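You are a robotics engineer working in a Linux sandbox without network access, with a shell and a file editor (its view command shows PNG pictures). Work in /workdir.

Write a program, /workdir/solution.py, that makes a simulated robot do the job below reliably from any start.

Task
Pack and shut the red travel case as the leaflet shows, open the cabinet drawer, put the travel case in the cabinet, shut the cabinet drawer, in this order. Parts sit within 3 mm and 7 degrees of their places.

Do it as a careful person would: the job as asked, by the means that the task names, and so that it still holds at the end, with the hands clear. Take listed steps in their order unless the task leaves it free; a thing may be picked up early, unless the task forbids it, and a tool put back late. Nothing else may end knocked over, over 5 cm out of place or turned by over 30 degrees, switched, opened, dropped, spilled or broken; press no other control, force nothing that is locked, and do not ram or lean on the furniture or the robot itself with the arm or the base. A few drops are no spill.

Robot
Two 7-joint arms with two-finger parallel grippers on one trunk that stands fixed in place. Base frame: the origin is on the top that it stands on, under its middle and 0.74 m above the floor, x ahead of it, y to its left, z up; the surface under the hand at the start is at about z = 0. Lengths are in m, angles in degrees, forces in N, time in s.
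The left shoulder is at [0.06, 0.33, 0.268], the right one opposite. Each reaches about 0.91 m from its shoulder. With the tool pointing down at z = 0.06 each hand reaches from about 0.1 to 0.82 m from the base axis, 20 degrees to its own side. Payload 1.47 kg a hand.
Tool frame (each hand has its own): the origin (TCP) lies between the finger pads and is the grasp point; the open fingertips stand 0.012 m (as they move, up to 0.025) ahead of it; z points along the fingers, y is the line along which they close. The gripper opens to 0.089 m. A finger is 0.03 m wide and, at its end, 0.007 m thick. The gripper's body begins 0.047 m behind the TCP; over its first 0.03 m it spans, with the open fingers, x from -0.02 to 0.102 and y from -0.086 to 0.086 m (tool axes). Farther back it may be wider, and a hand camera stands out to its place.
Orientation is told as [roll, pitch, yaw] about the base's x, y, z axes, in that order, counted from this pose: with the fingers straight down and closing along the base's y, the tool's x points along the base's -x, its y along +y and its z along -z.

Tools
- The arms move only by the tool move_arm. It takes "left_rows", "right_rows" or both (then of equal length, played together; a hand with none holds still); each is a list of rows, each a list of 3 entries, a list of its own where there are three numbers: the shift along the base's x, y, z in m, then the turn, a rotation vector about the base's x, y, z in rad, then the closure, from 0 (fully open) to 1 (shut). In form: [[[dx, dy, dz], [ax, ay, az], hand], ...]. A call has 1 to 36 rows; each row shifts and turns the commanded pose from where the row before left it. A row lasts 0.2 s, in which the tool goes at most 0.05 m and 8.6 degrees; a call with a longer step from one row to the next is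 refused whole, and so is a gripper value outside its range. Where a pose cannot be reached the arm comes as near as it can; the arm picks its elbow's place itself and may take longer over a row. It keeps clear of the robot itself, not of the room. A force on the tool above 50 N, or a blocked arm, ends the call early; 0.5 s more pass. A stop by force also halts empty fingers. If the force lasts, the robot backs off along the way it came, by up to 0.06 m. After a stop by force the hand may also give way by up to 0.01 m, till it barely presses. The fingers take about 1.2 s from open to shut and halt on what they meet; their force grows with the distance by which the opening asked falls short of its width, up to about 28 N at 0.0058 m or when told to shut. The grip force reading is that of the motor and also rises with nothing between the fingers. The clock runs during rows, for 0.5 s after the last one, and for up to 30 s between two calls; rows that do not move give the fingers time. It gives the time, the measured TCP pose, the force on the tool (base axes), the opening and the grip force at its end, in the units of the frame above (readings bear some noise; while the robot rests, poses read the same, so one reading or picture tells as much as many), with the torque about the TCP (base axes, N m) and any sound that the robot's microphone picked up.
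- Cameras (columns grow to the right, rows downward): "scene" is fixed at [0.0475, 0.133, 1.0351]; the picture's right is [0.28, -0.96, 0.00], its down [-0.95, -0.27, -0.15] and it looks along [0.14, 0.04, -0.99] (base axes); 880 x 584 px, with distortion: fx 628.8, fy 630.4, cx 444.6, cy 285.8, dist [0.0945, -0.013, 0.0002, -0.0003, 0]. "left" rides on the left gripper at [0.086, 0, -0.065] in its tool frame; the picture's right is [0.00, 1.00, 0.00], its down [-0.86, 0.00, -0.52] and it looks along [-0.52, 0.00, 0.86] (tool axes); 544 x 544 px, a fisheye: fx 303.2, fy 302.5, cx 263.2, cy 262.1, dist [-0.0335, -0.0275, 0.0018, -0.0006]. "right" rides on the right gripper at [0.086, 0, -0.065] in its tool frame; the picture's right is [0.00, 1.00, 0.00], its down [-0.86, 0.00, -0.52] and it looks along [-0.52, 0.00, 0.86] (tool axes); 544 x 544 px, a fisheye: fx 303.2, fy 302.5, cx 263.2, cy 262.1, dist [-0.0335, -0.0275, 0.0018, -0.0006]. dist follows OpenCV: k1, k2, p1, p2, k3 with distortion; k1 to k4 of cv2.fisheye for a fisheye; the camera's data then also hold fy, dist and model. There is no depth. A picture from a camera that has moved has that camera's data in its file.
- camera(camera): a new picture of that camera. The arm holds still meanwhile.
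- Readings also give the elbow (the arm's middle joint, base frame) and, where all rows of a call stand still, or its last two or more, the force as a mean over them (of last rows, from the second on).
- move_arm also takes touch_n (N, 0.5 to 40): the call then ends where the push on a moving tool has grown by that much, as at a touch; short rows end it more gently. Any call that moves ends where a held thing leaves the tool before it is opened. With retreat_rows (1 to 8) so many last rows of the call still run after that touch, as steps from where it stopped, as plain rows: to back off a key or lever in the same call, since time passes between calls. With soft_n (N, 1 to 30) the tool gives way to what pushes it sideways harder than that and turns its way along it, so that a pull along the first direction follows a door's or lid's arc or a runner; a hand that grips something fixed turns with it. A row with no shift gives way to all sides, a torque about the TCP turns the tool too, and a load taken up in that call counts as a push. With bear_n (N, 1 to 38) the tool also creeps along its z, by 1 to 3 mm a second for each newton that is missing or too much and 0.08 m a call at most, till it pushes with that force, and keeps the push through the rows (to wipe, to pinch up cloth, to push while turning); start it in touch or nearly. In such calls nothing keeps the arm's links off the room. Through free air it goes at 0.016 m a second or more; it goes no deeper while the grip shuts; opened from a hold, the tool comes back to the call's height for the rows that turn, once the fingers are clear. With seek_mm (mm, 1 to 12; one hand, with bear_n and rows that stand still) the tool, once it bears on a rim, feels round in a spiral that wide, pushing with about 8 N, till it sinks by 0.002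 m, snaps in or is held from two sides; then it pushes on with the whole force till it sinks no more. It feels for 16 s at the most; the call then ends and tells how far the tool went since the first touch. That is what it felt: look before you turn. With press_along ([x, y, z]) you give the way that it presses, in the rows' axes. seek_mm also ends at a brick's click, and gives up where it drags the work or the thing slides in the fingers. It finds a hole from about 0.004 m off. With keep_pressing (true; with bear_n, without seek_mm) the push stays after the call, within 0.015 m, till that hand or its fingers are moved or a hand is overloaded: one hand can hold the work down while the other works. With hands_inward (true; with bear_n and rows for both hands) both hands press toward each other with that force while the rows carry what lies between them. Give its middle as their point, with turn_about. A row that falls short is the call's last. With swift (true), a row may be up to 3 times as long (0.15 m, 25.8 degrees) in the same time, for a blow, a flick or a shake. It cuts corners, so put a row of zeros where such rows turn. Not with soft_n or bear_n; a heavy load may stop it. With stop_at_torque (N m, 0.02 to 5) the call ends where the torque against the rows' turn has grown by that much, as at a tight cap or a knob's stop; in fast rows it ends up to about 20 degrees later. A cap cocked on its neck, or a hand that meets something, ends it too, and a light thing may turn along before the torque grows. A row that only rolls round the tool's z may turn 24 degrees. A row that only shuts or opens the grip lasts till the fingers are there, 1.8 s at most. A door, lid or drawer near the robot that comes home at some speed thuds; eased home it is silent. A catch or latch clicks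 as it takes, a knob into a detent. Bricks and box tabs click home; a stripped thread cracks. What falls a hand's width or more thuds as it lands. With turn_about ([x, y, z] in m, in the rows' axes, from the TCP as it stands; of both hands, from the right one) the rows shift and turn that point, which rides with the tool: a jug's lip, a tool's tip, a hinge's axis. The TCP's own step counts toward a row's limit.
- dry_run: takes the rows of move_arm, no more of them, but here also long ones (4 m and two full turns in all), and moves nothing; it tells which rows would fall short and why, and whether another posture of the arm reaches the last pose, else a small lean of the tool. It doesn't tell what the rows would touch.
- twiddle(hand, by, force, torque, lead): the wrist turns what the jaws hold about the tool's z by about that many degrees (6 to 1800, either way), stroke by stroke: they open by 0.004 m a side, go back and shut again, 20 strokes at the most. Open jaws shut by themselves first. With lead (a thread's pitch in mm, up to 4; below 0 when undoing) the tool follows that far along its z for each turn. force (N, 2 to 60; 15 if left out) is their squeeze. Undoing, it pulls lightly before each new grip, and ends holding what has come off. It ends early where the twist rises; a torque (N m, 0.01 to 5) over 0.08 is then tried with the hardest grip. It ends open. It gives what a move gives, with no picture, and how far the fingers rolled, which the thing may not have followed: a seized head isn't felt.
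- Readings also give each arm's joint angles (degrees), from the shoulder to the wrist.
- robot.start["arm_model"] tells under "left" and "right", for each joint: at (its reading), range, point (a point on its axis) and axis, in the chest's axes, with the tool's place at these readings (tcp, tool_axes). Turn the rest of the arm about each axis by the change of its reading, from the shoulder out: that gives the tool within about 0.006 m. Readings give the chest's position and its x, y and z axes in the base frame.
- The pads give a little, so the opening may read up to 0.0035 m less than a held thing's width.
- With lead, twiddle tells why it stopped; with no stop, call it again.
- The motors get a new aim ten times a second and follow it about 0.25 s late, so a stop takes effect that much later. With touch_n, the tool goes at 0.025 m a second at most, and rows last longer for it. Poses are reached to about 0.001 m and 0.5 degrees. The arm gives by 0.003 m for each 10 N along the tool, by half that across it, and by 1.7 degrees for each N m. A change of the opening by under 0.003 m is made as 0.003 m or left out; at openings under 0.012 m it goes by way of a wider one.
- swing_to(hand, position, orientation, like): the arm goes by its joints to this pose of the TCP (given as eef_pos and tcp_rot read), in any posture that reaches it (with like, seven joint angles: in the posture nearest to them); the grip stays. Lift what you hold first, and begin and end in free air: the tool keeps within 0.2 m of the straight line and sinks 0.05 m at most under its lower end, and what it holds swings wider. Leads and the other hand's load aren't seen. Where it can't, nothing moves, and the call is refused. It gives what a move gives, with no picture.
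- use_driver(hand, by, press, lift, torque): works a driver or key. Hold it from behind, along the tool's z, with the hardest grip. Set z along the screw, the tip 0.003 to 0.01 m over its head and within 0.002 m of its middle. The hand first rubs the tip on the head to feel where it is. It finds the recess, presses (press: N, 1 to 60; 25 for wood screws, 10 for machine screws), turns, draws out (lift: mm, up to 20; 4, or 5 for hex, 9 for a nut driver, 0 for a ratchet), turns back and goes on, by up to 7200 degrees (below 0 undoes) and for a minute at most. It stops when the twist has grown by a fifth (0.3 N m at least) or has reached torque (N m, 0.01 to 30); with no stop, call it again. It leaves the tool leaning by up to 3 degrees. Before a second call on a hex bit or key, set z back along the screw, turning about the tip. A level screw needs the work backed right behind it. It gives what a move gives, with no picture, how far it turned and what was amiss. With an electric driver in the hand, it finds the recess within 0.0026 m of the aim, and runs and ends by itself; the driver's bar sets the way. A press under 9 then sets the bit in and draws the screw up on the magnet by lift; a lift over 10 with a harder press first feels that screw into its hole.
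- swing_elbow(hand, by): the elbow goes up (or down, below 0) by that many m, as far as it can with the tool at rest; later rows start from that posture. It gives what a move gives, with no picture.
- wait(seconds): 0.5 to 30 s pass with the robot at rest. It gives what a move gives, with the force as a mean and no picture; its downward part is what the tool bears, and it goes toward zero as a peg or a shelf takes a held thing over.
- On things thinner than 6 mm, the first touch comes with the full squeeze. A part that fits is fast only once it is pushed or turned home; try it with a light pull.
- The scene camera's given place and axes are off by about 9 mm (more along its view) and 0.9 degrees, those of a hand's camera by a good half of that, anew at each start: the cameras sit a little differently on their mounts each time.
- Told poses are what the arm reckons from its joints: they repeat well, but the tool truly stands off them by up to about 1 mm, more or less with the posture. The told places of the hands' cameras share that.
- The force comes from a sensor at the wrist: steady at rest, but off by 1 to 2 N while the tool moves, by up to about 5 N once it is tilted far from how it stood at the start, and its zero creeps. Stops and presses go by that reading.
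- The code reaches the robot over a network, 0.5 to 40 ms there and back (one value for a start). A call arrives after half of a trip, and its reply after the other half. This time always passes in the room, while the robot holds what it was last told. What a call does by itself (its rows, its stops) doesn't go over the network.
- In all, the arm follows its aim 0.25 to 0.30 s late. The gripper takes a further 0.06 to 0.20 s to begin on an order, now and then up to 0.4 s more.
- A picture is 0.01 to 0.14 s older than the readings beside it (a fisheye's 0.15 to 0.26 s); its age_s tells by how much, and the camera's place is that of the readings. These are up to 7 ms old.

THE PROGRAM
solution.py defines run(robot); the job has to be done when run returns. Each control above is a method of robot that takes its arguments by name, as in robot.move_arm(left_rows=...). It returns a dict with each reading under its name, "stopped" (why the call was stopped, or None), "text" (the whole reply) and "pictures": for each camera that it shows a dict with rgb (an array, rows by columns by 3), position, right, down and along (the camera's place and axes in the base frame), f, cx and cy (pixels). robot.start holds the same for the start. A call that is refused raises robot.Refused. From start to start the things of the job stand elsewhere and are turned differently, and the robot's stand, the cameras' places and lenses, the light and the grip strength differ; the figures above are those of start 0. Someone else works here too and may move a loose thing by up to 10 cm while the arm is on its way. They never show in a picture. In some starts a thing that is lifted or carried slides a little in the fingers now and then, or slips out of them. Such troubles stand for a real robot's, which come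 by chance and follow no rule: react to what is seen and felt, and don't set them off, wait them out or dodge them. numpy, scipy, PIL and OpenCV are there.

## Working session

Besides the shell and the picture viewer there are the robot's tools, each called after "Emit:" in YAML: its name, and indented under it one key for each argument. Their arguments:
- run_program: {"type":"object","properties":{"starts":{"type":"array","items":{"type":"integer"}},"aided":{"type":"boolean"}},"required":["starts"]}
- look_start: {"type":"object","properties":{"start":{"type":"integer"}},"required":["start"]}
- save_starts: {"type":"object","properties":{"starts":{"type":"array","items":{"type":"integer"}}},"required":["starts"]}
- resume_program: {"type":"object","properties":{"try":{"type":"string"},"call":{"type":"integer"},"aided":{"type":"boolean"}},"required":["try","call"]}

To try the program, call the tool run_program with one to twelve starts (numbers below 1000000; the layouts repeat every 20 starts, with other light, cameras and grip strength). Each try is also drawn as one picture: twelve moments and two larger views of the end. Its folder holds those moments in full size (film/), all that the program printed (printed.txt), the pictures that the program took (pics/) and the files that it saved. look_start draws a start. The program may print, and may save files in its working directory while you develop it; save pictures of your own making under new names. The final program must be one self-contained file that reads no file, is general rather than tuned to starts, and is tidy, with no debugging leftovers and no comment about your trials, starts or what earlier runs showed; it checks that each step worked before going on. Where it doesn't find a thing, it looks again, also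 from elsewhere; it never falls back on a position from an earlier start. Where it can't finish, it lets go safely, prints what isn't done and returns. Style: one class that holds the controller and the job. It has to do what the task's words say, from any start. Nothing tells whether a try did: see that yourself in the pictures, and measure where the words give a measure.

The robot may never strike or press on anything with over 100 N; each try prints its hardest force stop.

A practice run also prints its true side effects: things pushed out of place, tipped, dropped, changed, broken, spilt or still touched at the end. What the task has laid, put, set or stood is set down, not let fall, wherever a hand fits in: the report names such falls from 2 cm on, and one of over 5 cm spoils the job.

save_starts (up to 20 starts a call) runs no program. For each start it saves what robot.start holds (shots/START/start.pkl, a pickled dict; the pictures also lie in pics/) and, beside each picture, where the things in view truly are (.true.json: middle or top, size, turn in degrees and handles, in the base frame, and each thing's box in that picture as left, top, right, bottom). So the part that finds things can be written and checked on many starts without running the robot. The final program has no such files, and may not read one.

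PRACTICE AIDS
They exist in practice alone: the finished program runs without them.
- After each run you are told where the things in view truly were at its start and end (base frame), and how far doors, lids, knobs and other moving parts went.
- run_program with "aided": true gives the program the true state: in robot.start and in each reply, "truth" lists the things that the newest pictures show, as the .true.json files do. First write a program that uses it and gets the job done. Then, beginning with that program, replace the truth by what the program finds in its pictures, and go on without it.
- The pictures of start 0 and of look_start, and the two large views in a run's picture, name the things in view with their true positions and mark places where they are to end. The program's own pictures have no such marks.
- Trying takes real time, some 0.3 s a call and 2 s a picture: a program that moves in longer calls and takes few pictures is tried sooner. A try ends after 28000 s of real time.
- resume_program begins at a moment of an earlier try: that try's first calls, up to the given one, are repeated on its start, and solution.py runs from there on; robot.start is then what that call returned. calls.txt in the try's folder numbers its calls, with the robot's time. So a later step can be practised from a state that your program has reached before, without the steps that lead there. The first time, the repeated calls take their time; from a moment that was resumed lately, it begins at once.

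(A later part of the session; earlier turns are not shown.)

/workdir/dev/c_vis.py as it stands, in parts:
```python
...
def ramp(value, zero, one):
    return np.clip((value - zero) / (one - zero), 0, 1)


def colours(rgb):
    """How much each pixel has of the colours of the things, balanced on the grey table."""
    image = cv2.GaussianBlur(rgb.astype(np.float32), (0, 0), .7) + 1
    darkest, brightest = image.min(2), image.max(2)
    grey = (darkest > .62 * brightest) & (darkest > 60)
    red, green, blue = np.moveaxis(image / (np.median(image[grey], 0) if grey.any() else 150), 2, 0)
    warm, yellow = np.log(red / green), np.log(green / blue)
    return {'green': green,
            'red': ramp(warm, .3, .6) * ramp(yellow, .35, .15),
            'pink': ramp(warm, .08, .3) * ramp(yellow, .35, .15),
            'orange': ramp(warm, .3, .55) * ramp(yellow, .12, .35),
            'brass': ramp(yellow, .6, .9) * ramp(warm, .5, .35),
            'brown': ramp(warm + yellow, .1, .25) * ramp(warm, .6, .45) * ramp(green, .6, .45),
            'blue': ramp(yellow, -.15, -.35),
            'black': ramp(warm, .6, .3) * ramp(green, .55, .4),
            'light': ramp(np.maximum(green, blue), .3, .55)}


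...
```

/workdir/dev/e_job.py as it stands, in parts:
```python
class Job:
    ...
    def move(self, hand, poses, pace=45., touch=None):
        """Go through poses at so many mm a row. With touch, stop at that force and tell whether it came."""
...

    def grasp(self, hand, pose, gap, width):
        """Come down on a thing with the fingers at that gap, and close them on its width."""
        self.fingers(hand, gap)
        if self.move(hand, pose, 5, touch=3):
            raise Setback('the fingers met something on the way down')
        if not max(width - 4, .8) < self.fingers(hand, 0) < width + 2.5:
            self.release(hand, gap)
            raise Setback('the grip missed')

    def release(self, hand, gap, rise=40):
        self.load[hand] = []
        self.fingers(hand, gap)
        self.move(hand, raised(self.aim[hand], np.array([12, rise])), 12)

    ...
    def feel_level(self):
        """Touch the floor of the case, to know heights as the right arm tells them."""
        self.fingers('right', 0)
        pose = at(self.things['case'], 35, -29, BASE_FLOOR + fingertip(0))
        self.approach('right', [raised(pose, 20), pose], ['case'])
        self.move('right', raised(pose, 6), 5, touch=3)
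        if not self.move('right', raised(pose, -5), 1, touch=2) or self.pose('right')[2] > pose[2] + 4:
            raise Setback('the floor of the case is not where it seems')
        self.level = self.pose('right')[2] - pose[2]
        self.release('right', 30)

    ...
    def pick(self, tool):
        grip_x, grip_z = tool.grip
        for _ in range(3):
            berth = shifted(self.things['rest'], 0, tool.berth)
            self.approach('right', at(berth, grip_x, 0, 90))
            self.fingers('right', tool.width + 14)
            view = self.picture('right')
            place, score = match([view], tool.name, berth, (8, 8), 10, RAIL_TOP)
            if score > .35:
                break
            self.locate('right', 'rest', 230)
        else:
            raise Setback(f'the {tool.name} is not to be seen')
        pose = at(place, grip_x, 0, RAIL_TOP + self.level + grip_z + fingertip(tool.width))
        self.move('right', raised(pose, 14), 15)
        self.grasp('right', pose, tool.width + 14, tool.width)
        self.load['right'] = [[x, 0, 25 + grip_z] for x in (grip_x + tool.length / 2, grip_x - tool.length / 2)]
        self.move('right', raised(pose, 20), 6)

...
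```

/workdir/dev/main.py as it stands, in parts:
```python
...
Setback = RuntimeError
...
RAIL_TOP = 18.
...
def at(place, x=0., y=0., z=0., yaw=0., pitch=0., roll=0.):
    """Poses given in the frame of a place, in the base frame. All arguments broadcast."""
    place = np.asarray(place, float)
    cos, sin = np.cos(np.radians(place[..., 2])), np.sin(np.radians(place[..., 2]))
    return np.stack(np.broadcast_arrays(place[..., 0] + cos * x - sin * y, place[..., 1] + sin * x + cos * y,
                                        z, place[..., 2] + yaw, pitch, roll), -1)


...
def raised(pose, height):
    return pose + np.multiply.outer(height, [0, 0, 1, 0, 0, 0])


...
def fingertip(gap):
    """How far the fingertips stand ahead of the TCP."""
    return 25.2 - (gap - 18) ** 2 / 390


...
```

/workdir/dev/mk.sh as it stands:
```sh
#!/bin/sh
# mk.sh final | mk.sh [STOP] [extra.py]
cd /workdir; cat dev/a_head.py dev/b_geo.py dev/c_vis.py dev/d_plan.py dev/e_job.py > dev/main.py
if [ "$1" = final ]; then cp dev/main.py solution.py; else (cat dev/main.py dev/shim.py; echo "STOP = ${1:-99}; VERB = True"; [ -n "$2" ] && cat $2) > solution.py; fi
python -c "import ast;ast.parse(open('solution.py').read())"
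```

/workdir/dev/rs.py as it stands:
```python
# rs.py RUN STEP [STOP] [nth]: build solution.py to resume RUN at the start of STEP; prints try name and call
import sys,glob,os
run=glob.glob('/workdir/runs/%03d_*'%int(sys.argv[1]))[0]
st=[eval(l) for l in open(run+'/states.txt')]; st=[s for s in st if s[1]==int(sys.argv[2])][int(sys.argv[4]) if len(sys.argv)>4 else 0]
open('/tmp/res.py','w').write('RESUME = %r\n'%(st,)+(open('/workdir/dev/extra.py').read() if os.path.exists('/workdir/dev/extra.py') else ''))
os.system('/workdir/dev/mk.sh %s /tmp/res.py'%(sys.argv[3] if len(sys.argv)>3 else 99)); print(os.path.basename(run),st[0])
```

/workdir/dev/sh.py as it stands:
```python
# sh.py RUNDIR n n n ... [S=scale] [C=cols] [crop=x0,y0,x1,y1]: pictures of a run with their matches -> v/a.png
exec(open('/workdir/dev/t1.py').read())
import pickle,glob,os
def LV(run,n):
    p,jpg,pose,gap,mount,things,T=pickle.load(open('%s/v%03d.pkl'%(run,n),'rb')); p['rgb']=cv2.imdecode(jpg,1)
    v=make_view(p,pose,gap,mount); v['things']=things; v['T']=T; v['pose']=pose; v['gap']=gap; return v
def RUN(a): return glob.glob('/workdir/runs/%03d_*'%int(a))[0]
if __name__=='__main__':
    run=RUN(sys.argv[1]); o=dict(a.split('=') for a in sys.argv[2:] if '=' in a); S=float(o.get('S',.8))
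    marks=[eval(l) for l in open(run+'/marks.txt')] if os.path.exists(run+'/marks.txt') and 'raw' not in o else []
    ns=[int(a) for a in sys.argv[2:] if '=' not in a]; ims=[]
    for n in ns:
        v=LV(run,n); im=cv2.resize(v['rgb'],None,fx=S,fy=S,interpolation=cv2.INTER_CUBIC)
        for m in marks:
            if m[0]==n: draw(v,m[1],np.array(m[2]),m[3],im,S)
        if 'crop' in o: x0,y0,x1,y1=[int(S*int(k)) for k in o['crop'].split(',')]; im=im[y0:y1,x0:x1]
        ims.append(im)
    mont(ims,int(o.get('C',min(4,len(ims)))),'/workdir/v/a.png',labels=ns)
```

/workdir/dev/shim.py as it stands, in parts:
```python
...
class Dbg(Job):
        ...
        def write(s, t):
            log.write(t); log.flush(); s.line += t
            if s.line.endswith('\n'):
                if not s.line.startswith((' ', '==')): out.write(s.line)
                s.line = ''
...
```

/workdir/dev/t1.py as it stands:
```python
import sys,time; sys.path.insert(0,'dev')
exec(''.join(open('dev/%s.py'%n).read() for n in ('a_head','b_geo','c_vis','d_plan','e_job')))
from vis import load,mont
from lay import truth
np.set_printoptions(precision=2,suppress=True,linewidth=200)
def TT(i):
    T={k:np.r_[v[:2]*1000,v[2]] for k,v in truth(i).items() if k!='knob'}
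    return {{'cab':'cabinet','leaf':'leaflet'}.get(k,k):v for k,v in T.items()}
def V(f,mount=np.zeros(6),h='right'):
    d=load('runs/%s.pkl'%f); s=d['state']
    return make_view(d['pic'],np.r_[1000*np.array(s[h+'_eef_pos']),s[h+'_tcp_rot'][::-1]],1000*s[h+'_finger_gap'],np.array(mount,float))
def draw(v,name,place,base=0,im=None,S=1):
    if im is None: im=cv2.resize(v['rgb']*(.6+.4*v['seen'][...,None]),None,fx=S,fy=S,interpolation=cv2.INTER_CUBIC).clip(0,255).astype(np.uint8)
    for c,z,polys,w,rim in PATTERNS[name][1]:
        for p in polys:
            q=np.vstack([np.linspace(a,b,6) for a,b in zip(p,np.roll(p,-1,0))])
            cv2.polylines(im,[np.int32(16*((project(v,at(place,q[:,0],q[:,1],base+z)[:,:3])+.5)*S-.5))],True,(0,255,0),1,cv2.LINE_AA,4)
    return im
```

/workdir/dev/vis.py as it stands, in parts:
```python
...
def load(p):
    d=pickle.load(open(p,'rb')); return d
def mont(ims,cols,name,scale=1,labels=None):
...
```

View /workdir/v/a.png

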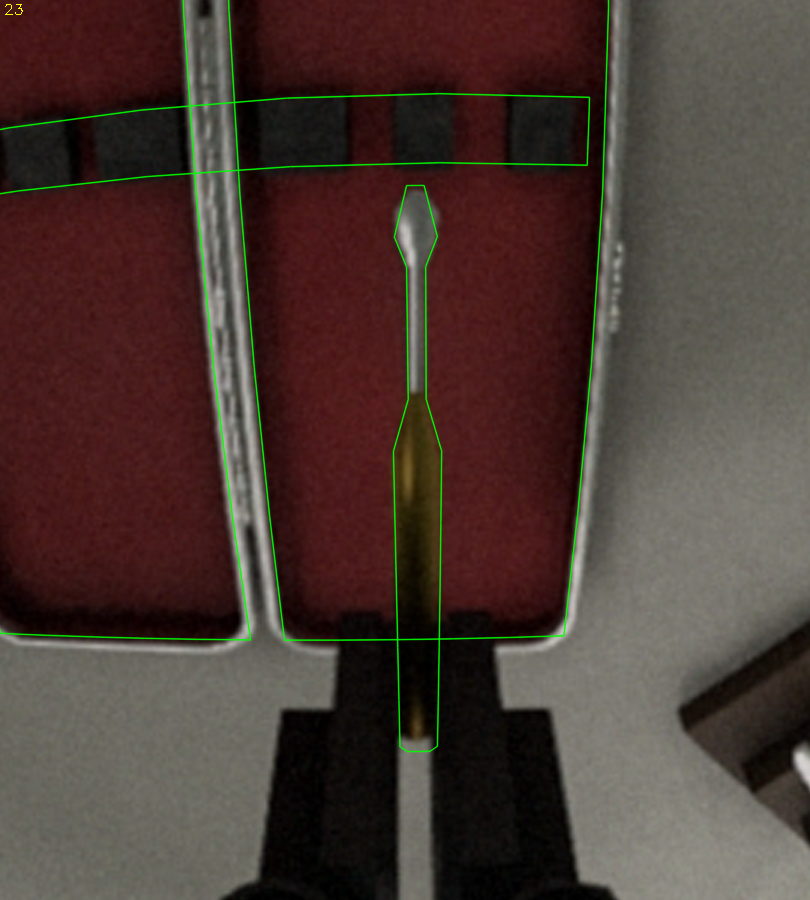

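```bash
cd /workdir && python - <<'E'
s=open('dev/c_vis.py').read()
s=s.replace("""    return {'green': green,""","""    brass = ramp(yellow, .6, .9) * ramp(warm, .55, .4)
    return {'green': green,""").replace("""            'brass': ramp(yellow, .6, .9) * ramp(warm, .5, .35),
""","""            'brass': brass,
""").replace("""'light': ramp(np.maximum(green, blue), .3, .55)}""","""'light': np.maximum(ramp(np.maximum(green, blue), .3, .55), brass)}""")
open('dev/c_vis.py','w').write(s)
s=open('dev/e_job.py').read()
old=s[s.index("        pose = at(place, grip_x, 0, RAIL_TOP"):s.index("        self.load['right'] = [[x, 0, 25")]
s=s.replace(old,"""        pose = at(place, 28, 0, RAIL_TOP + fingertip(tool.width + 14))
        self.move('right', raised(pose, 12), 15)
        pose = at(place, grip_x, 0, self.touch_down('right', pose) + .3 + grip_z)
        self.move('right', [raised(self.aim['right'], 1), pose], 8)
        self.grasp('right', pose, tool.width + 14, tool.width)
""")
s=s.replace("""    def grasp(self, hand, pose, gap, width):""","""    def touch_down(self, hand, pose):
        \"\"\"Feel for a surface that the tool should meet at this pose; give the height at the touch.\"\"\"
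        if (self.move(hand, raised(pose, 4), 5, touch=2) or not self.move(hand, raised(pose, -5), 1, touch=1.5)):
            raise Setback('a surface is not where it seems')
        return self.pose(hand)[2]

    def grasp(self, hand, pose, gap, width):""")
old=s[s.index("        self.move('right', raised(pose, 6), 5, touch=3)"):s.index("        self.release('right', 30)")]
s=s.replace(old,"        self.level = self.touch_down('right', pose) - pose[2]\n")
s=s.replace("if (self.move(hand, raised(pose, 4), 5, touch=2) or not self.move(hand, raised(pose, -5), 1, touch=1.5)):","if self.move(hand, raised(pose, 4), 5, touch=2) or not self.move(hand, raised(pose, -5), 1, touch=1.5):")
open('dev/e_job.py','w').write(s)
E
python dev/rs.py 24 5 11
```

```text
024_start13 106
```

Emit:
resume_program:
  try: "024_start13"
  call: 106
  aided: true

```text
start 13: the program ran to its end; ended at 882 s after 482 calls; force stops 0; side effects: none; picture: runs/025_start13/film.png
truly, at the start (base frame, m): travel case middle [0.217, -0.016, 0.007], turned 0.0 degrees; knurled cuticle pusher middle [0.36, -0.211, 0.02], turned -95.0 degrees; brass ear pick middle [0.456, -0.22, 0.02], turned -95.0 degrees; pocket nail file middle [0.392, -0.214, 0.02], turned -95.0 degrees; fingernail clipper middle [0.328, -0.208, 0.021], turned -95.0 degrees; slant tweezers middle [0.488, -0.222, 0.021], turned -95.0 degrees; toenail clipper middle [0.424, -0.217, 0.022], turned -95.0 degrees; cabinet drawer middle [0.388, 0.283, 0.034], slid to 0.0 (shut 0.0, open 0.135); one drawer cabinet middle [0.416, 0.288, 0.046], turned -80.0 degrees; tool rest middle [0.408, -0.215, 0.009], turned -95.0 degrees; travel case lid middle [0.217, 0.042, 0.004], turned to 180.0 degrees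 (shut 0.0, open 180.0); knurled cuticle pusher elastic middle [0.195, 0.058, 0.009], slid to -0.0 (shut 0.0, open 0.004); brass ear pick elastic middle [0.195, 0.042, 0.009], slid to -0.0 (shut 0.0, open 0.004); manicure leaflet middle [0.643, -0.111, 0.133], turned -95.0 degrees; pocket nail file elastic middle [0.195, 0.025, 0.009], slid to -0.0 (shut 0.0, open 0.004); toenail clipper elastic middle [0.195, -0.032, 0.008], slid to -0.0 (shut 0.0, open 0.004)
truly, at the end (base frame, m): travel case middle [0.312, -0.014, 0.007], turned -137.0 degrees; knurled cuticle pusher middle [0.378, -0.055, 0.009], turned -140.0 degrees; brass ear pick middle [0.368, -0.04, 0.009], turned -138.0 degrees; pocket nail file middle [0.357, -0.03, 0.009], turned -134.0 degrees; fingernail clipper middle [0.328, -0.209, 0.021], turned -95.0 degrees; slant tweezers middle [0.488, -0.223, 0.021], turned -95.0 degrees; toenail clipper middle [0.424, -0.217, 0.022], turned -95.0 degrees; cabinet drawer middle [0.388, 0.283, 0.034], slid to 0.0 (shut 0.0, open 0.135); travel case lid middle [0.351, -0.056, 0.004], turned to 180.0 degrees (shut 0.0, open 180.0); knurled cuticle pusher elastic middle [0.379, -0.053, 0.009], slid to 0.0003 (shut 0.0, open 0.004); brass ear pick elastic middle [0.368, -0.041, 0.009], slid to 0.0003 (shut 0.0, open 0.004); pocket nail file elastic middle [0.356, -0.029, 0.009], slid to 0.0003 (shut 0.0, open 0.004); fingernail clipper elastic middle [0.34, -0.011, 0.007], slid to -0.0 (shut 0.0, open 0.004); slant tweezers elastic middle [0.329, 0.001, 0.007], slid to -0.0 (shut 0.0, open 0.004); toenail clipper elastic middle [0.318, 0.013, 0.008], slid to -0.0 (shut 0.0, open 0.004); tool rest middle [0.408, -0.216, 0.009], turned -95.0 degrees
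truly, parts that move: cabinet drawer slides from 0 (shut) to 135 (open) mm: 0 at the start, 0 to 0 on the way, 0 at the end; travel case lid turns from 0 (shut) to 180 (open) degrees: 180 at the start, 180 to 181 on the way, 180 at the end; knurled cuticle pusher elastic slides from 0 (shut) to 4 (open) mm: -0 at the start, -0 to 0.3 on the way, 0.3 at the end; brass ear pick elastic slides from 0 (shut) to 4 (open) mm: -0 at the start, -0 to 0.3 on the way, 0.3 at the end; pocket nail file elastic slides from 0 (shut) to 4 (open) mm: -0 at the start, -0 to 0.3 on the way, 0.3 at the end; toenail clipper elastic slides from 0 (shut) to 4 (open) mm: -0 at the start, -0 to -0 on the way, -0 at the end; slant tweezers elastic slides from 0 (shut) to 4 (open) mm: -0 at the start, -0 to -0 on the way, -0 at the end; fingernail clipper elastic slides from 0 (shut) to 4 (open) mm: -0 at the start, -0 to -0 on the way, -0 at the end
pack the cuticle pusher: the cuticle pusher does not go into its place
pack the cuticle pusher: the cuticle pusher does not go into its place
pack the cuticle pusher: the cuticle pusher does not go into its place
pack the cuticle pusher: the cuticle pusher does not go into its place
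Not done: pack the cuticle pusher, pack the fingernail clipper, pack the toenail clipper, pack the tweezers
```

```bash
cd /workdir && d=$(ls -d runs/025*); grep -v -e 'match case' -e elbow $d/log.txt | cut -c1-160; tail -1 $d/calls.txt
```

```text
== 5 pack the ear pick call 106 t=144 real 0
  pic 1 right [ 454.1 -249.5   90.2  -95.2    0.1   -0.3] j [ -1   0  13 141   0  38 -73] t=158
    match ear pick [ 458.4 -218.8  -95.5] d [0.  0.8 0. ] 0.69
    touch right False [ 454.8 -247.5   46.6  -95.2    0.    -0.3] off [-0.9 -0.8 -0.6] F [-0.3  0.   0.1] gap 18.7  
    touch right True [ 455.  -247.6   44.1  -95.2    0.1   -0.3] off [-0.7 -0.9  5.9] F [-0.3 -0.1  0.6] gap 18.7  stopped in row 6 (right hand): the force on t
    touch right False [ 455.5 -248.8   44.   -95.7   -0.1    0.2] off [-0.  -0.1 -0.4] F [-0.3  0.   0.3] gap 18.7  
    closed right [ 455.5 -248.8   44.   -95.7   -0.1    0.2] gap 5.1 grip 26.5 F [-0.4  0.   0.4]
  pic 2 right [ 317.6  -85.2   74.9 -138.4   -0.2    0.2] j [ 13  -5  30 151   5  33  -1] t=171
    fit case (array([ 333.1,  -36.2, -138.8]), 114)
    match ear pick [ 341.7  -65.4 -138.4] d [-1.2  1.2  0. ] 0.36
  tip_in_hand ear pick [68.2  1.2 24.8]
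    touch right False [ 312.   -90.7   39.7 -138.7   -7.1    0.3] off [-0.8 -0.   0.3] F [-0.1  0.   0.5] gap 5.1  
    touch right False [ 327.8  -77.4   34.9 -138.8   -1.9   -0.1] off [-1.  -0.8  0.5] F [0.  0.  0.3] gap 5.1  
  pic 3 right [ 297.7  -77.4   72.1 -158.8   17.9   -0.2] j [ 35 -12  10 165 -27  11  51] t=186
    fit case (array([ 333.7,  -34.2, -138.4]), 95)
    match ear pick [ 350.2  -57.  -140.9] d [ 2.8 -0.8 -2.5] 0.43
  lie_of ear pick [ 2.8 28.  -2.5]
    closed right [315.5 -87.8  47.5 131.7  -0.2   0. ] gap 0.0 grip 23.0 F [0.  0.2 0.4]
    touch left True [ 395.4   19.8   29.7 -138.7  -25.     0.4] off [1.1 0.2 2.7] F [-0.2  0.   0.5] gap 58.1  stopped in row 11 (left hand): the force on the t
    touch right False [315.8 -87.7  32.6 131.7  -0.2   0. ] off [-0.1 -0.8  0.2] F [ 0.  -0.2  0.1] gap 0.0  
    touch right False [337.2 -71.8  32.4 131.7  -0.1   0. ] off [ 0.  -0.6 -0. ] F [-0.1 -0.1  0.3] gap 0.0  
  pic 4 right [315.4  -6.8  70.8 131.6  17.8   0. ] j [ 41   8  17 135 -28  45 128] t=218
    fit case (array([ 333.3,  -35.2, -138.2]), 108)
    match ear pick [ 368.6  -41.1 -139.7] d [-22.4  -0.8  -1.5] 0.29
  lie_of ear pick [-22.4  28.   -1.5]
== 6 pack the nail file call 155 t=218 real 40
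  pic 5 right [ 389.3 -253.3   89.8  -95.6   -0.1   -0.1] j [ 39 -12 -27 154  -9  37 -64] t=226
    match nail file [ 394.3 -208.3  -95.5] d [-4.4  0.   0. ] 0.76
    touch right False [ 390.7 -235.4   46.6  -95.7   -0.2   -0.1] off [-0.9  0.7 -0.5] F [ 0.  -0.1  0.2] gap 22.8  
    touch right True [ 391.  -235.5   43.9  -95.6   -0.2    0. ] off [-0.6  0.6  5.8] F [0.  0.  0.5] gap 22.8  stopped in row 5 (right hand): the force on the 
    touch right False [ 390.3 -248.7   44.1  -95.1   -0.2    0. ] off [-0.1  0.4 -0.1] F [ 0.  -0.2  0.4] gap 22.8  
    closed right [ 390.3 -248.7   44.1  -95.1   -0.2    0. ] gap 9.2 grip 28.3 F [-0.1 -0.1  0.4]
  pic 6 right [ 310.9  -72.1   74.7 -137.7    0.    -0.1] j [ 49  -4  -3 150   0  33   3] t=239
    fit case (array([ 333.5,  -35. , -138.3]), 104)
    match nail file [ 342.3  -45.1 -137.7] d [-0.4  1.2  0. ] 0.39
  tip_in_hand nail file [81.4  1.2 25. ]
    touch right True [ 292.5  -86.    41.1 -138.1   -7.    -0.1] off [-0.4  0.  -0.2] F [ 0.  -0.2  0.4] gap 9.2  stopped in row 5 (right hand): the force on th
    touch right False [ 312.6  -77.6   35.  -133.5   -2.     0.4] off [-0.3  0.  -0. ] F [0.  0.  0.5] gap 9.2  
  pic 7 right [ 320.7  -97.7   72.1 -113.5   17.8    0.4] j [ 59 -12 -18 165  20   9 -45] t=253
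    fit case (array([ 333.6,  -34.1, -138.5]), 113)
    match nail file [ 333.1  -56.5 -133.5] d [15.2  4.2  5. ] 0.68
  lie_of nail file [15.2 16.5  5. ]
    touch left True [ 393.6   19.    31.  -138.5  -25.     0.2] off [-0.6 -0.6  4. ] F [-0.2  0.1  0.8] gap 58.1  stopped in row 11 (left hand): the force on th
    touch right False [ 295.4 -104.8   33.   -48.7    0.1    0.3] off [-0.1  0.3 -0.1] F [ 0.  -0.3  0.3] gap 24.5  
    touch right False [301.6 -89.3  33.6 -48.8   0.1   0.3] off [-0.2  0.9  0.5] F [ 0.2 -0.2  0.1] gap 24.5  
  pic 8 right [367.6 -97.4  71.5 -68.8  17.9   0.4] j [  58    0  -26  147   33   33 -108] t=282
    fit case (array([ 333.3,  -34.3, -138.4]), 122)
    match nail file [ 343.3  -45.7 -134.4] d [0.  2.8 4. ] 0.53
  lie_of nail file [ 0.  15.1  4. ]
    closed right [314.3 -86.5  47.9 -48.7   0.    0.3] gap 0.0 grip 22.0 F [-0.1 -0.2  0.3]
    touch left True [ 394.3   20.1   30.3 -138.2  -25.     0. ] off [0.4 0.7 3.3] F [-0.3 -0.1  1. ] gap 58.1  stopped in row 11 (left hand): the force on the t
    touch right False [314.8 -86.5  32.7 -48.6  -0.1   0.3] off [ 0.  -0.1  0.3] F [0.  0.1 0.1] gap 0.0  
    touch right False [327.6 -67.1  32.6 -48.7  -0.1   0.3] off [-1.  -0.5  0.2] F [-0.3 -0.3  0.6] gap 0.0  
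  pic 9 right [367.6 -97.5  72.2 -68.4  18.    0.1] j [  54    0  -23  147   33   34 -108] t=310
    fit case (array([ 333.3,  -34.7, -138.4]), 125)
    match nail file [ 357.6  -30.2 -134.9] d [-21.2   0.5   3.5] 0.53
  lie_of nail file [-21.2  12.8   3.5]
== 7 pack the cuticle pusher call 215 t=310 real 88
  pic 10 right [ 359.2 -239.6   90.3  -95.6    0.1    0.3] j [ 33 -17 -17 159  -8  36 -61] t=316
    match cuticle pusher [ 362.  -210.4  -95.5] d [0.8 0.  0. ] 0.69
    touch right False [ 358.7 -238.    47.4  -95.6    0.1    0.3] off [-0.6  0.2  0.2] F [0.3 0.  0.1] gap 20.1  
    touch right True [ 359.3 -238.6   43.7  -95.6    0.1    0.3] off [ 0.  -0.4  5.5] F [ 0.1 -0.2  0.6] gap 20.1  stopped in row 7 (right hand): the force on t
    touch right False [ 358.3 -239.5   43.9  -95.6    0.1    0.3] off [-0.8  0.7 -0.1] F [ 0.2 -0.2  0.2] gap 20.1  
    closed right [ 358.4 -239.4   43.9  -95.6   -0.4    0.2] gap 6.1 grip 27.9 F [ 0.1 -0.2  0.3]
  pic 11 right [ 332.8  -95.6   74.8 -138.3   -0.1    0. ] j [ 39  -4   0 150   0  33  -1] t=328
    fit case (array([ 333.5,  -34.7, -138.3]), 114)
    match cuticle pusher [ 356.   -76.  -138.3] d [-0.4  0.8  0. ] 0.36
  tip_in_hand cuticle pusher [70.4  0.8 24.8]
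    touch right True [ 322.9 -103.1   40.4 -138.4   -7.     0. ] off [-0.5  0.3  0.6] F [0.  0.  0.6] gap 6.1  stopped in row 6 (right hand): the force on the t
    touch right False [ 334.6  -86.7   34.3 -142.9   -2.     0. ] off [ 0.2 -0.5 -0.2] F [0.1 0.  0.2] gap 6.1  
  pic 12 right [ 308.7  -83.9   72.4 -162.4   17.7    0.1] j [ 28 -11  16 164 -25  11  51] t=341
    fit case (array([ 335.4,  -33. , -137.4]), 94)
    match cuticle pusher [ 347.8  -77.3 -142.9] d [20.8 -4.3 -5.5] 0.50
  lie_of cuticle pusher [20.8 41.  -5.5]
    touch left True [ 395.2   21.    30.5 -137.4  -25.     0. ] off [ 0.2 -0.8  3.5] F [0.1 0.5 0.7] gap 58.1  stopped in row 10 (left hand): the force on the t
    touch right True [ 295.4 -109.7   38.5  132.6    0.1    0. ] off [ 0.1 -0.5  5.4] F [ 0.  -0.2  0.7] gap 24.1  stopped in row 7 (right hand): the force on t
    touch right False [ 315.  -101.4   39.2  132.6    0.1    0. ] off [ 0.2 -0.7  0.3] F [0.2 0.1 0.2] gap 24.1  
  pic 13 right [328.4 -18.4  71.8 132.7  17.9   0.1] j [ 30   8  25 135 -30  45 127] t=369
    fit case (array([ 335. ,  -33.8, -137.4]), 91)
    match cuticle pusher [ 356.9  -70.7 -143.4] d [ 8.8 -3.3 -6. ] 0.51
  lie_of cuticle pusher [ 8.8 42.  -6. ]
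    closed right [312.5 -94.5  47.5 132.8  -0.2   0.1] gap 0.0 grip 22.5 F [ 0.2 -0.1  0.2]
    touch left True [ 393.9   21.6   30.7 -137.5  -25.     0. ] off [-0.7  0.6  3.7] F [-0.4  0.1  1.1] gap 58.1  stopped in row 11 (left hand): the force on th
    touch right False [312.6 -94.3  32.8 132.8  -0.2   0.1] off [ 0.  -0.5  0.4] F [0.1 0.2 0.1] gap 0.0  
    touch right False [341.2 -78.3  33.5 132.8  -0.1   0.1] off [ 0.3 -1.1  1.1] F [-1.8 -1.3  4.6] gap 0.0  
  pic 14 right [328.1 -18.9  71.4 132.7  17.6   0.2] j [ 31   8  24 136 -30  44 126] t=398
    fit case (array([ 334.9,  -34. , -137.3]), 95)
    match cuticle pusher [ 370.3  -62.2 -142.3] d [-6.8 -0.5 -5. ] 0.46
  lie_of cuticle pusher [-6.8 44.8 -5. ]
    touch left True [ 394.6   21.4   30.7 -137.2  -25.     0.1] off [0.3 0.4 3.7] F [-0.2  0.1  0.6] gap 58.1  stopped in row 10 (left hand): the force on the t
    touch right False [326.1 -86.2  32.1 132.8   0.    0.3] off [ 0.  -0.5 -0.3] F [0.3 0.1 0.2] gap 0.0  
    touch right False [340.6 -77.7  33.1 132.8   0.    0.3] off [-0.3 -0.3  0.7] F [-0.7 -0.2  2.3] gap 0.0  
  pic 15 right [327.4 -19.5  71.7 132.7  18.1   0.2] j [ 31   8  25 136 -30  45 127] t=423
    fit case (array([ 334.8,  -33.8, -137.3]), 94)
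    match cuticle pusher [ 372.8  -60.2 -141.8] d [-10.   -0.1  -4.5] 0.43
  lie_of cuticle pusher [-10.   45.2  -4.5]
    touch left True [ 394.3   20.8   30.8 -137.3  -25.1   -0.1] off [-0.  -0.3  3.8] F [-0.3  0.3  0.9] gap 58.1  stopped in row 11 (left hand): the force on th
    touch right True [329.4 -84.5  31.9 132.9   0.2   0.2] off [ 0.6 -0.6 -0.5] F [ 0.3 -0.1  0.4] gap 0.0  stopped in row 8 (right hand): the force on the tool
    touch right False [340.7 -77.2  32.6 132.9   0.3   0.2] off [-0.1  0.   0.3] F [-1.  -1.1  3.1] gap 0.0  
  pic 16 right [327.3 -19.1  71.8 132.7  17.8  -0.1] j [ 30   8  25 136 -30  44 127] t=450
    fit case (array([ 335. ,  -34. , -137.4]), 100)
    match cuticle pusher [ 375.7  -58.1 -140.9] d [-13.6  -0.1  -3.5] 0.40
  lie_of cuticle pusher [-13.6  45.2  -3.5]
    touch left True [ 394.8   20.8   30.5 -137.5  -25.1    0.1] off [ 0.2 -0.   3.5] F [-0.1  0.2  0.5] gap 58.1  stopped in row 11 (left hand): the force on th
    touch right False [332.2 -82.9  31.9 132.6   0.    0.2] off [ 0.1 -0.6 -0.5] F [0.1 0.  0.2] gap 0.0  
    touch right False [341.5 -78.3  32.5 132.6   0.    0.1] off [ 0.5 -0.8  0.1] F [-1.1 -0.2  2.6] gap 0.0  
pack the cuticle pusher: the cuticle pusher does not go into its place
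== 7 pack the cuticle pusher call 321 t=475 real 180
  pic 17 right [326.8 -19.2  71.5 132.6  18.1  -0.1] j [ 25   9  30 136 -32  45 128] t=479
    fit case (array([ 334.9,  -34.1, -137.3]), 93)
    match cuticle pusher [ 377.4  -57.2 -140.3] d [-15.6   0.5  -3. ] 0.40
  lie_of cuticle pusher [-15.6  45.8  -3. ]
    closed right [333.8 -81.3  47.6 132.8   0.    0.1] gap 0.0 grip 22.6 F [ 0.1 -0.1  0.1]
    touch left True [ 394.9   21.2   30.5 -137.5  -25.     0.2] off [0.5 0.4 3.5] F [0.1 0.3 0.7] gap 58.1  stopped in row 11 (left hand): the force on the tool
    touch right False [333.8 -81.3  32.2 132.7   0.    0.2] off [-0.2  0.4 -0.2] F [ 0.2 -0.1  0.1] gap 0.0  
    touch right False [341.4 -77.3  32.7 132.8   0.    0.1] off [0.5 0.2 0.3] F [0.2 0.3 0.6] gap 0.0  
  pic 18 right [327.6 -18.   70.9 132.7  18.1  -0.2] j [ 25   9  31 135 -32  45 128] t=506
    fit case (array([ 334.9,  -34.6, -137.3]), 100)
    match cuticle pusher [ 377.6  -57.4 -140.3] d [-16.    0.4  -3. ] 0.40
  lie_of cuticle pusher [-16.   45.7  -3. ]
    touch left True [ 394.1   18.7   31.2 -137.2  -25.2   -0.1] off [-0.4 -1.6  4.2] F [-0.2  0.4  0.6] gap 58.1  stopped in row 11 (left hand): the force on th
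    touch right False [334.6 -80.8  31.9 132.9   0.1   0.1] off [ 0.3  1.  -0.5] F [ 0.1 -0.2  0.3] gap 0.0  
    touch right False [341.5 -77.3  32.5 132.9   0.1   0.1] off [0.6 0.7 0.1] F [-0.1  0.   1.1] gap 0.0  
  pic 19 right [328.  -17.9  70.9 132.8  18.1   0.2] j [ 24   9  31 135 -32  45 128] t=532
    fit case (array([ 334.7,  -34.6, -137.4]), 100)
    match cuticle pusher [ 378.6  -56.3 -139.9] d [-17.6   0.4  -2.5] 0.41
  lie_of cuticle pusher [-17.6  45.7  -2.5]
    touch left True [ 394.2   20.3   30.6 -137.5  -24.7    0.1] off [-0.1  0.   3.6] F [-0.4  0.5  0.6] gap 58.1  stopped in row 11 (left hand): the force on th
    touch right True [336.5 -79.8  31.7 133.    0.    0. ] off [ 1.   1.2 -0.7] F [ 0.  -0.4  0.5] gap 0.0  stopped in row 8 (right hand): the force on the tool
    touch right False [340.5 -78.1  32.1 132.5   0.    0. ] off [-0.2 -0.1 -0. ] F [-0.3 -0.6  1.1] gap 0.0  
  pic 20 right [327.2 -18.9  71.6 132.7  17.9   0. ] j [ 23   9  32 136 -32  45 128] t=558
    fit case (array([ 334.5,  -34.8, -137.3]), 100)
    match cuticle pusher [ 379.4  -55.8 -139.8] d [-18.8   0.5  -2.5] 0.39
  lie_of cuticle pusher [-18.8  45.8  -2.5]
    touch left True [ 394.9   19.8   30.5 -137.6  -25.     0.2] off [ 0.8 -0.3  3.5] F [-0.1  0.5  0.4] gap 58.1  stopped in row 11 (left hand): the force on th
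    touch right True [336.1 -80.3  31.9 132.8   0.   -0.1] off [-0.2  0.2 -0.5] F [ 0.1 -0.2  0.5] gap 0.0  stopped in row 8 (right hand): the force on the tool
    touch right False [340.1 -78.4  31.9 132.8   0.    0. ] off [-0.5 -0.2 -0.4] F [-0.4 -0.8  0.7] gap 0.0  
  pic 21 right [326.6 -19.4  71.2 132.7  17.6   0. ] j [ 22   9  33 136 -32  45 128] t=585
    fit case (array([ 334.9,  -34.7, -137.4]), 101)
    match cuticle pusher [ 380.   -55.3 -140.4] d [-19.2   0.4  -3. ] 0.40
  lie_of cuticle pusher [-19.2  45.7  -3. ]
    touch left True [ 394.1   20.3   30.7 -137.5  -25.1    0.2] off [-0.5  0.1  3.7] F [0.4 0.4 0.1] gap 58.1  stopped in row 11 (left hand): the force on the t
    touch right False [336.8 -79.5  32.4 132.5  -0.1   0.2] off [ 0.2  0.2 -0. ] F [0.2 0.  0.2] gap 0.0  
    touch right False [340.7 -78.   32.6 132.5  -0.1   0.2] off [-0.2  0.1  0.2] F [0.1 0.  0.1] gap 0.0  
pack the cuticle pusher: the cuticle pusher does not go into its place
== 7 pack the cuticle pusher call 409 t=610 real 249
  pic 22 right [327.9 -19.7  71.9 132.4  18.   -0.2] j [ 16   9  39 135 -34  46 129] t=614
    fit case (array([ 334.7,  -34.8, -137.4]), 93)
    match cuticle pusher [ 379.8  -55.6 -139.9] d [-19.2   0.5  -2.5] 0.41
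  lie_of cuticle pusher [-19.2  45.8  -2.5]
    closed right [336.6 -80.4  48.  132.7   0.1   0. ] gap 0.0 grip 22.9 F [-0.1 -0.2  0.1]
    touch left True [ 394.8   19.8   30.8 -137.2  -24.9    0. ] off [ 0.5 -0.2  3.8] F [0.1 0.8 0.3] gap 58.1  stopped in row 11 (left hand): the force on the t
    touch right False [336.5 -80.2  32.8 132.7   0.1   0.1] off [-0.2  0.   0.4] F [ 0.1 -0.1  0. ] gap 0.0  
    touch right False [341.  -78.2  32.8 132.7   0.1   0. ] off [0.4 0.  0.4] F [-0.1 -0.1  0. ] gap 0.0  
  pic 23 right [326.7 -19.7  71.8 132.7  18.1   0.2] j [ 15  10  40 135 -34  46 129] t=642
    fit case (array([ 334.9,  -34.9, -137.4]), 100)
    match cuticle pusher [ 379.9  -55.6 -140.4] d [-19.2   0.4  -3. ] 0.40
  lie_of cuticle pusher [-19.2  45.7  -3. ]
    touch left True [ 394.7   20.8   30.4 -137.4  -24.9    0. ] off [0.2 0.9 3.4] F [0.1 0.6 0.3] gap 58.1  stopped in row 10 (left hand): the force on the tool
    touch right False [336.4 -80.2  32.6 132.8   0.2   0. ] off [-0.1 -0.2  0.2] F [ 0.  -0.1  0.1] gap 0.0  
    touch right False [341.3 -78.8  33.2 132.8   0.2  -0.1] off [ 0.5 -0.5  0.8] F [ 0.2  0.  -0.1] gap 0.0  
  pic 24 right [327.9 -19.4  71.9 133.   18.2   0.1] j [ 15  10  41 135 -34  46 129] t=670
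    fit case (array([ 334.9,  -35.1, -137.6]), 96)
    match cuticle pusher [ 379.9  -56.  -140.1] d [-19.2   0.5  -2.5] 0.41
  lie_of cuticle pusher [-19.2  45.8  -2.5]
    touch left True [ 394.    19.2   31.3 -137.5  -25.2   -0.2] off [-0.7 -0.4  4.3] F [-0.2  0.5  0.1] gap 58.1  stopped in row 10 (left hand): the force on th
    touch right False [336.8 -80.8  32.1 132.7   0.3   0. ] off [ 0.1 -0.3 -0.3] F [0.1 0.  0. ] gap 0.0  
    touch right False [341.  -78.7  32.2 132.7   0.3  -0.1] off [ 0.3 -0.2 -0.2] F [ 0.2 -0.1  0.5] gap 0.0  
  pic 25 right [327.2 -19.7  71.  133.   18.2   0.1] j [ 14  10  42 135 -35  46 130] t=697
    fit case (array([ 334.8,  -35.1, -137.5]), 97)
    match cuticle pusher [ 380.1  -56.1 -140. ] d [-19.2   0.8  -2.5] 0.39
  lie_of cuticle pusher [-19.2  46.1  -2.5]
    touch left True [ 394.2   19.4   31.1 -137.7  -25.     0.3] off [-0.4 -0.2  4.1] F [-0.4  0.5  0.5] gap 58.1  stopped in row 10 (left hand): the force on th
    touch right False [336.7 -80.8  31.6 132.6   0.1   0. ] off [-0.2 -0.1 -0.8] F [ 0.2 -0.2  0.3] gap 0.0  
    touch right False [341.1 -78.7  32.1 132.6   0.1  -0.1] off [ 0.4 -0.2 -0.3] F [-0.1  0.   0.5] gap 0.0  
  pic 26 right [327.5 -19.7  70.7 132.4  18.1  -0.2] j [ 13  10  42 135 -35  46 130] t=724
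    fit case (array([ 334.8,  -35.2, -137.6]), 96)
    match cuticle pusher [ 380.   -56.4 -140.1] d [-19.1   0.8  -2.5] 0.40
  lie_of cuticle pusher [-19.1  46.1  -2.5]
    touch left True [ 395.5   19.8   30.3 -137.6  -25.    -0.1] off [0.9 0.4 3.3] F [-0.6  0.9  0.9] gap 58.1  stopped in row 11 (left hand): the force on the t
    touch right False [337.  -80.4  31.7 132.5   0.3   0. ] off [ 0.2  0.5 -0.7] F [-0.1 -0.2  0.2] gap 0.0  
    touch right False [340.4 -77.9  31.7 132.5   0.3  -0.1] off [-0.2  0.8 -0.7] F [-0.7 -0.5  2.2] gap 0.0  
pack the cuticle pusher: the cuticle pusher does not go into its place
== 7 pack the cuticle pusher call 502 t=750 real 319
  pic 27 right [327.4 -19.8  71.9 132.5  18.    0. ] j [  6  12  50 135 -37  48 132] t=754
    fit case (array([ 334.5,  -35.5, -137.5]), 94)
    match cuticle pusher [ 380.   -56.3 -140. ] d [-19.6   0.8  -2.5] 0.41
  lie_of cuticle pusher [-19.6  46.1  -2.5]
    closed right [337.3 -81.1  47.8 132.6   0.    0.1] gap 0.0 grip 22.7 F [ 0.2  0.  -0.1]
    touch left True [ 394.7   19.6   30.8 -137.5  -24.9   -0.2] off [0.5 0.4 3.8] F [-0.5  1.   0.7] gap 58.1  stopped in row 11 (left hand): the force on the t
    touch right False [337.2 -80.6  32.4 132.6  -0.1   0.1] off [ 0.4  0.3 -0. ] F [ 0.   0.1 -0.1] gap 0.0  
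    touch right False [340.7 -79.   32.5 132.6  -0.1   0.1] off [ 0.4 -0.   0.1] F [0.1 0.1 0. ] gap 0.0  
  pic 28 right [327.6 -20.   71.4 132.6  17.7   0. ] j [ 41   7  15 136 -28  43 125] t=782
    fit case (array([ 334.2,  -34.9, -137.4]), 94)
    match cuticle pusher [ 379.8  -55.6 -139.9] d [-19.6   0.8  -2.5] 0.41
  lie_of cuticle pusher [-19.6  46.1  -2.5]
    touch left True [ 393.7   19.4   31.1 -137.4  -25.1    0.1] off [-0.1 -0.5  4.1] F [-0.1  0.7  0.5] gap 58.1  stopped in row 10 (left hand): the force on th
    touch right True [337.2 -80.4  31.9 132.7   0.1   0. ] off [ 0.6 -0.2 -0.5] F [0.3 0.2 0.2] gap 0.0  stopped in row 8 (right hand): the force on the tool ch
    touch right False [339.9 -78.7  32.1 132.8   0.1   0. ] off [-0.2 -0.4 -0.2] F [-0.2  0.1 -0.1] gap 0.0  
  pic 29 right [326.8 -19.5  71.1 132.6  17.9   0. ] j [ 39   7  16 136 -28  44 126] t=807
    fit case (array([ 334.5,  -35.1, -137.5]), 100)
    match cuticle pusher [ 380.2  -55.8 -140. ] d [-19.6   0.8  -2.5] 0.39
  lie_of cuticle pusher [-19.6  46.1  -2.5]
    touch left True [ 394.2   19.9   30.5 -137.8  -24.9    0.1] off [-0.   0.2  3.5] F [-0.5  0.3  0.4] gap 58.1  stopped in row 11 (left hand): the force on th
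    touch right False [336.5 -80.6  32.  132.6   0.    0.1] off [-0.5 -0.2 -0.4] F [-0.1 -0.1  0. ] gap 0.0  
    touch right False [340.2 -77.9  32.4 132.6   0.    0.1] off [-0.3  0.6 -0. ] F [0.1 0.1 0.1] gap 0.0  
  pic 30 right [326.5 -19.6  70.9 132.5  18.    0.1] j [ 38   8  17 136 -29  44 126] t=832
    fit case (array([ 334.2,  -35.2, -137.4]), 100)
    match cuticle pusher [ 379.9  -55.9 -139.9] d [-19.6   0.8  -2.5] 0.41
  lie_of cuticle pusher [-19.6  46.1  -2.5]
    touch left True [ 394.7   19.6   30.6 -137.4  -25.2   -0.1] off [ 0.8 -0.   3.6] F [-0.6  0.8  0.5] gap 58.1  stopped in row 11 (left hand): the force on th
    touch right False [336.4 -80.4  32.1 132.6   0.1   0.1] off [-0.3  0.1 -0.3] F [0.1 0.3 0.1] gap 0.0  
    touch right False [340.7 -78.1  32.2 132.6   0.1   0. ] off [ 0.5  0.5 -0.2] F [0.1 0.4 0.8] gap 0.0  
  pic 31 right [326.2 -19.4  71.1 132.7  18.    0.2] j [ 37   8  19 136 -29  44 126] t=857
    fit case (array([ 333.8,  -35.1, -137.4]), 100)
    match cuticle pusher [ 379.5  -55.7 -139.9] d [-19.6   0.8  -2.5] 0.40
  lie_of cuticle pusher [-19.6  46.1  -2.5]
    touch left True [ 393.2   19.7   31.  -137.1  -24.9    0. ] off [-0.2 -0.1  4. ] F [-0.2  0.3  0.1] gap 58.1  stopped in row 10 (left hand): the force on th
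    touch right True [335.8 -80.1  31.7 132.8   0.1   0. ] off [-0.6  0.3 -0.7] F [-0.2  0.   0.4] gap 0.0  stopped in row 8 (right hand): the force on the tool
    touch right False [339.7 -78.7  32.  132.7   0.1   0. ] off [-0.1 -0.2 -0.1] F [-0.4 -0.3  0.1] gap 0.0  
pack the cuticle pusher: the cuticle pusher does not go into its place
Not done: pack the cuticle pusher, pack the fingernail clipper, pack the toenail clipper, pack the tweezers
588 882.3 s move_arm
```

```bash
cd /workdir && python - <<'E'
exec(open('dev/sh.py').read().split("if __name__")[0])
run=RUN(25); ims=[]
for n,c in ((10,(190,110,350,320)),(12,(170,100,330,310)),(14,(170,130,380,340)),(31,(170,130,380,340))):
    v=LV(run,n); im=v['rgb'][c[1]:c[3],c[0]:c[2]]; im=cv2.resize(im,None,fx=2.6,fy=2.6,interpolation=cv2.INTER_CUBIC)
    o=np.zeros((546,546,3),np.uint8); o[:im.shape[0],:im.shape[1]]=np.clip(im*1.5,0,255); ims.append(o)
mont(ims,2,'/workdir/v/a.png',labels=[10,12,14,31])
E
```

```text
(no output)
```

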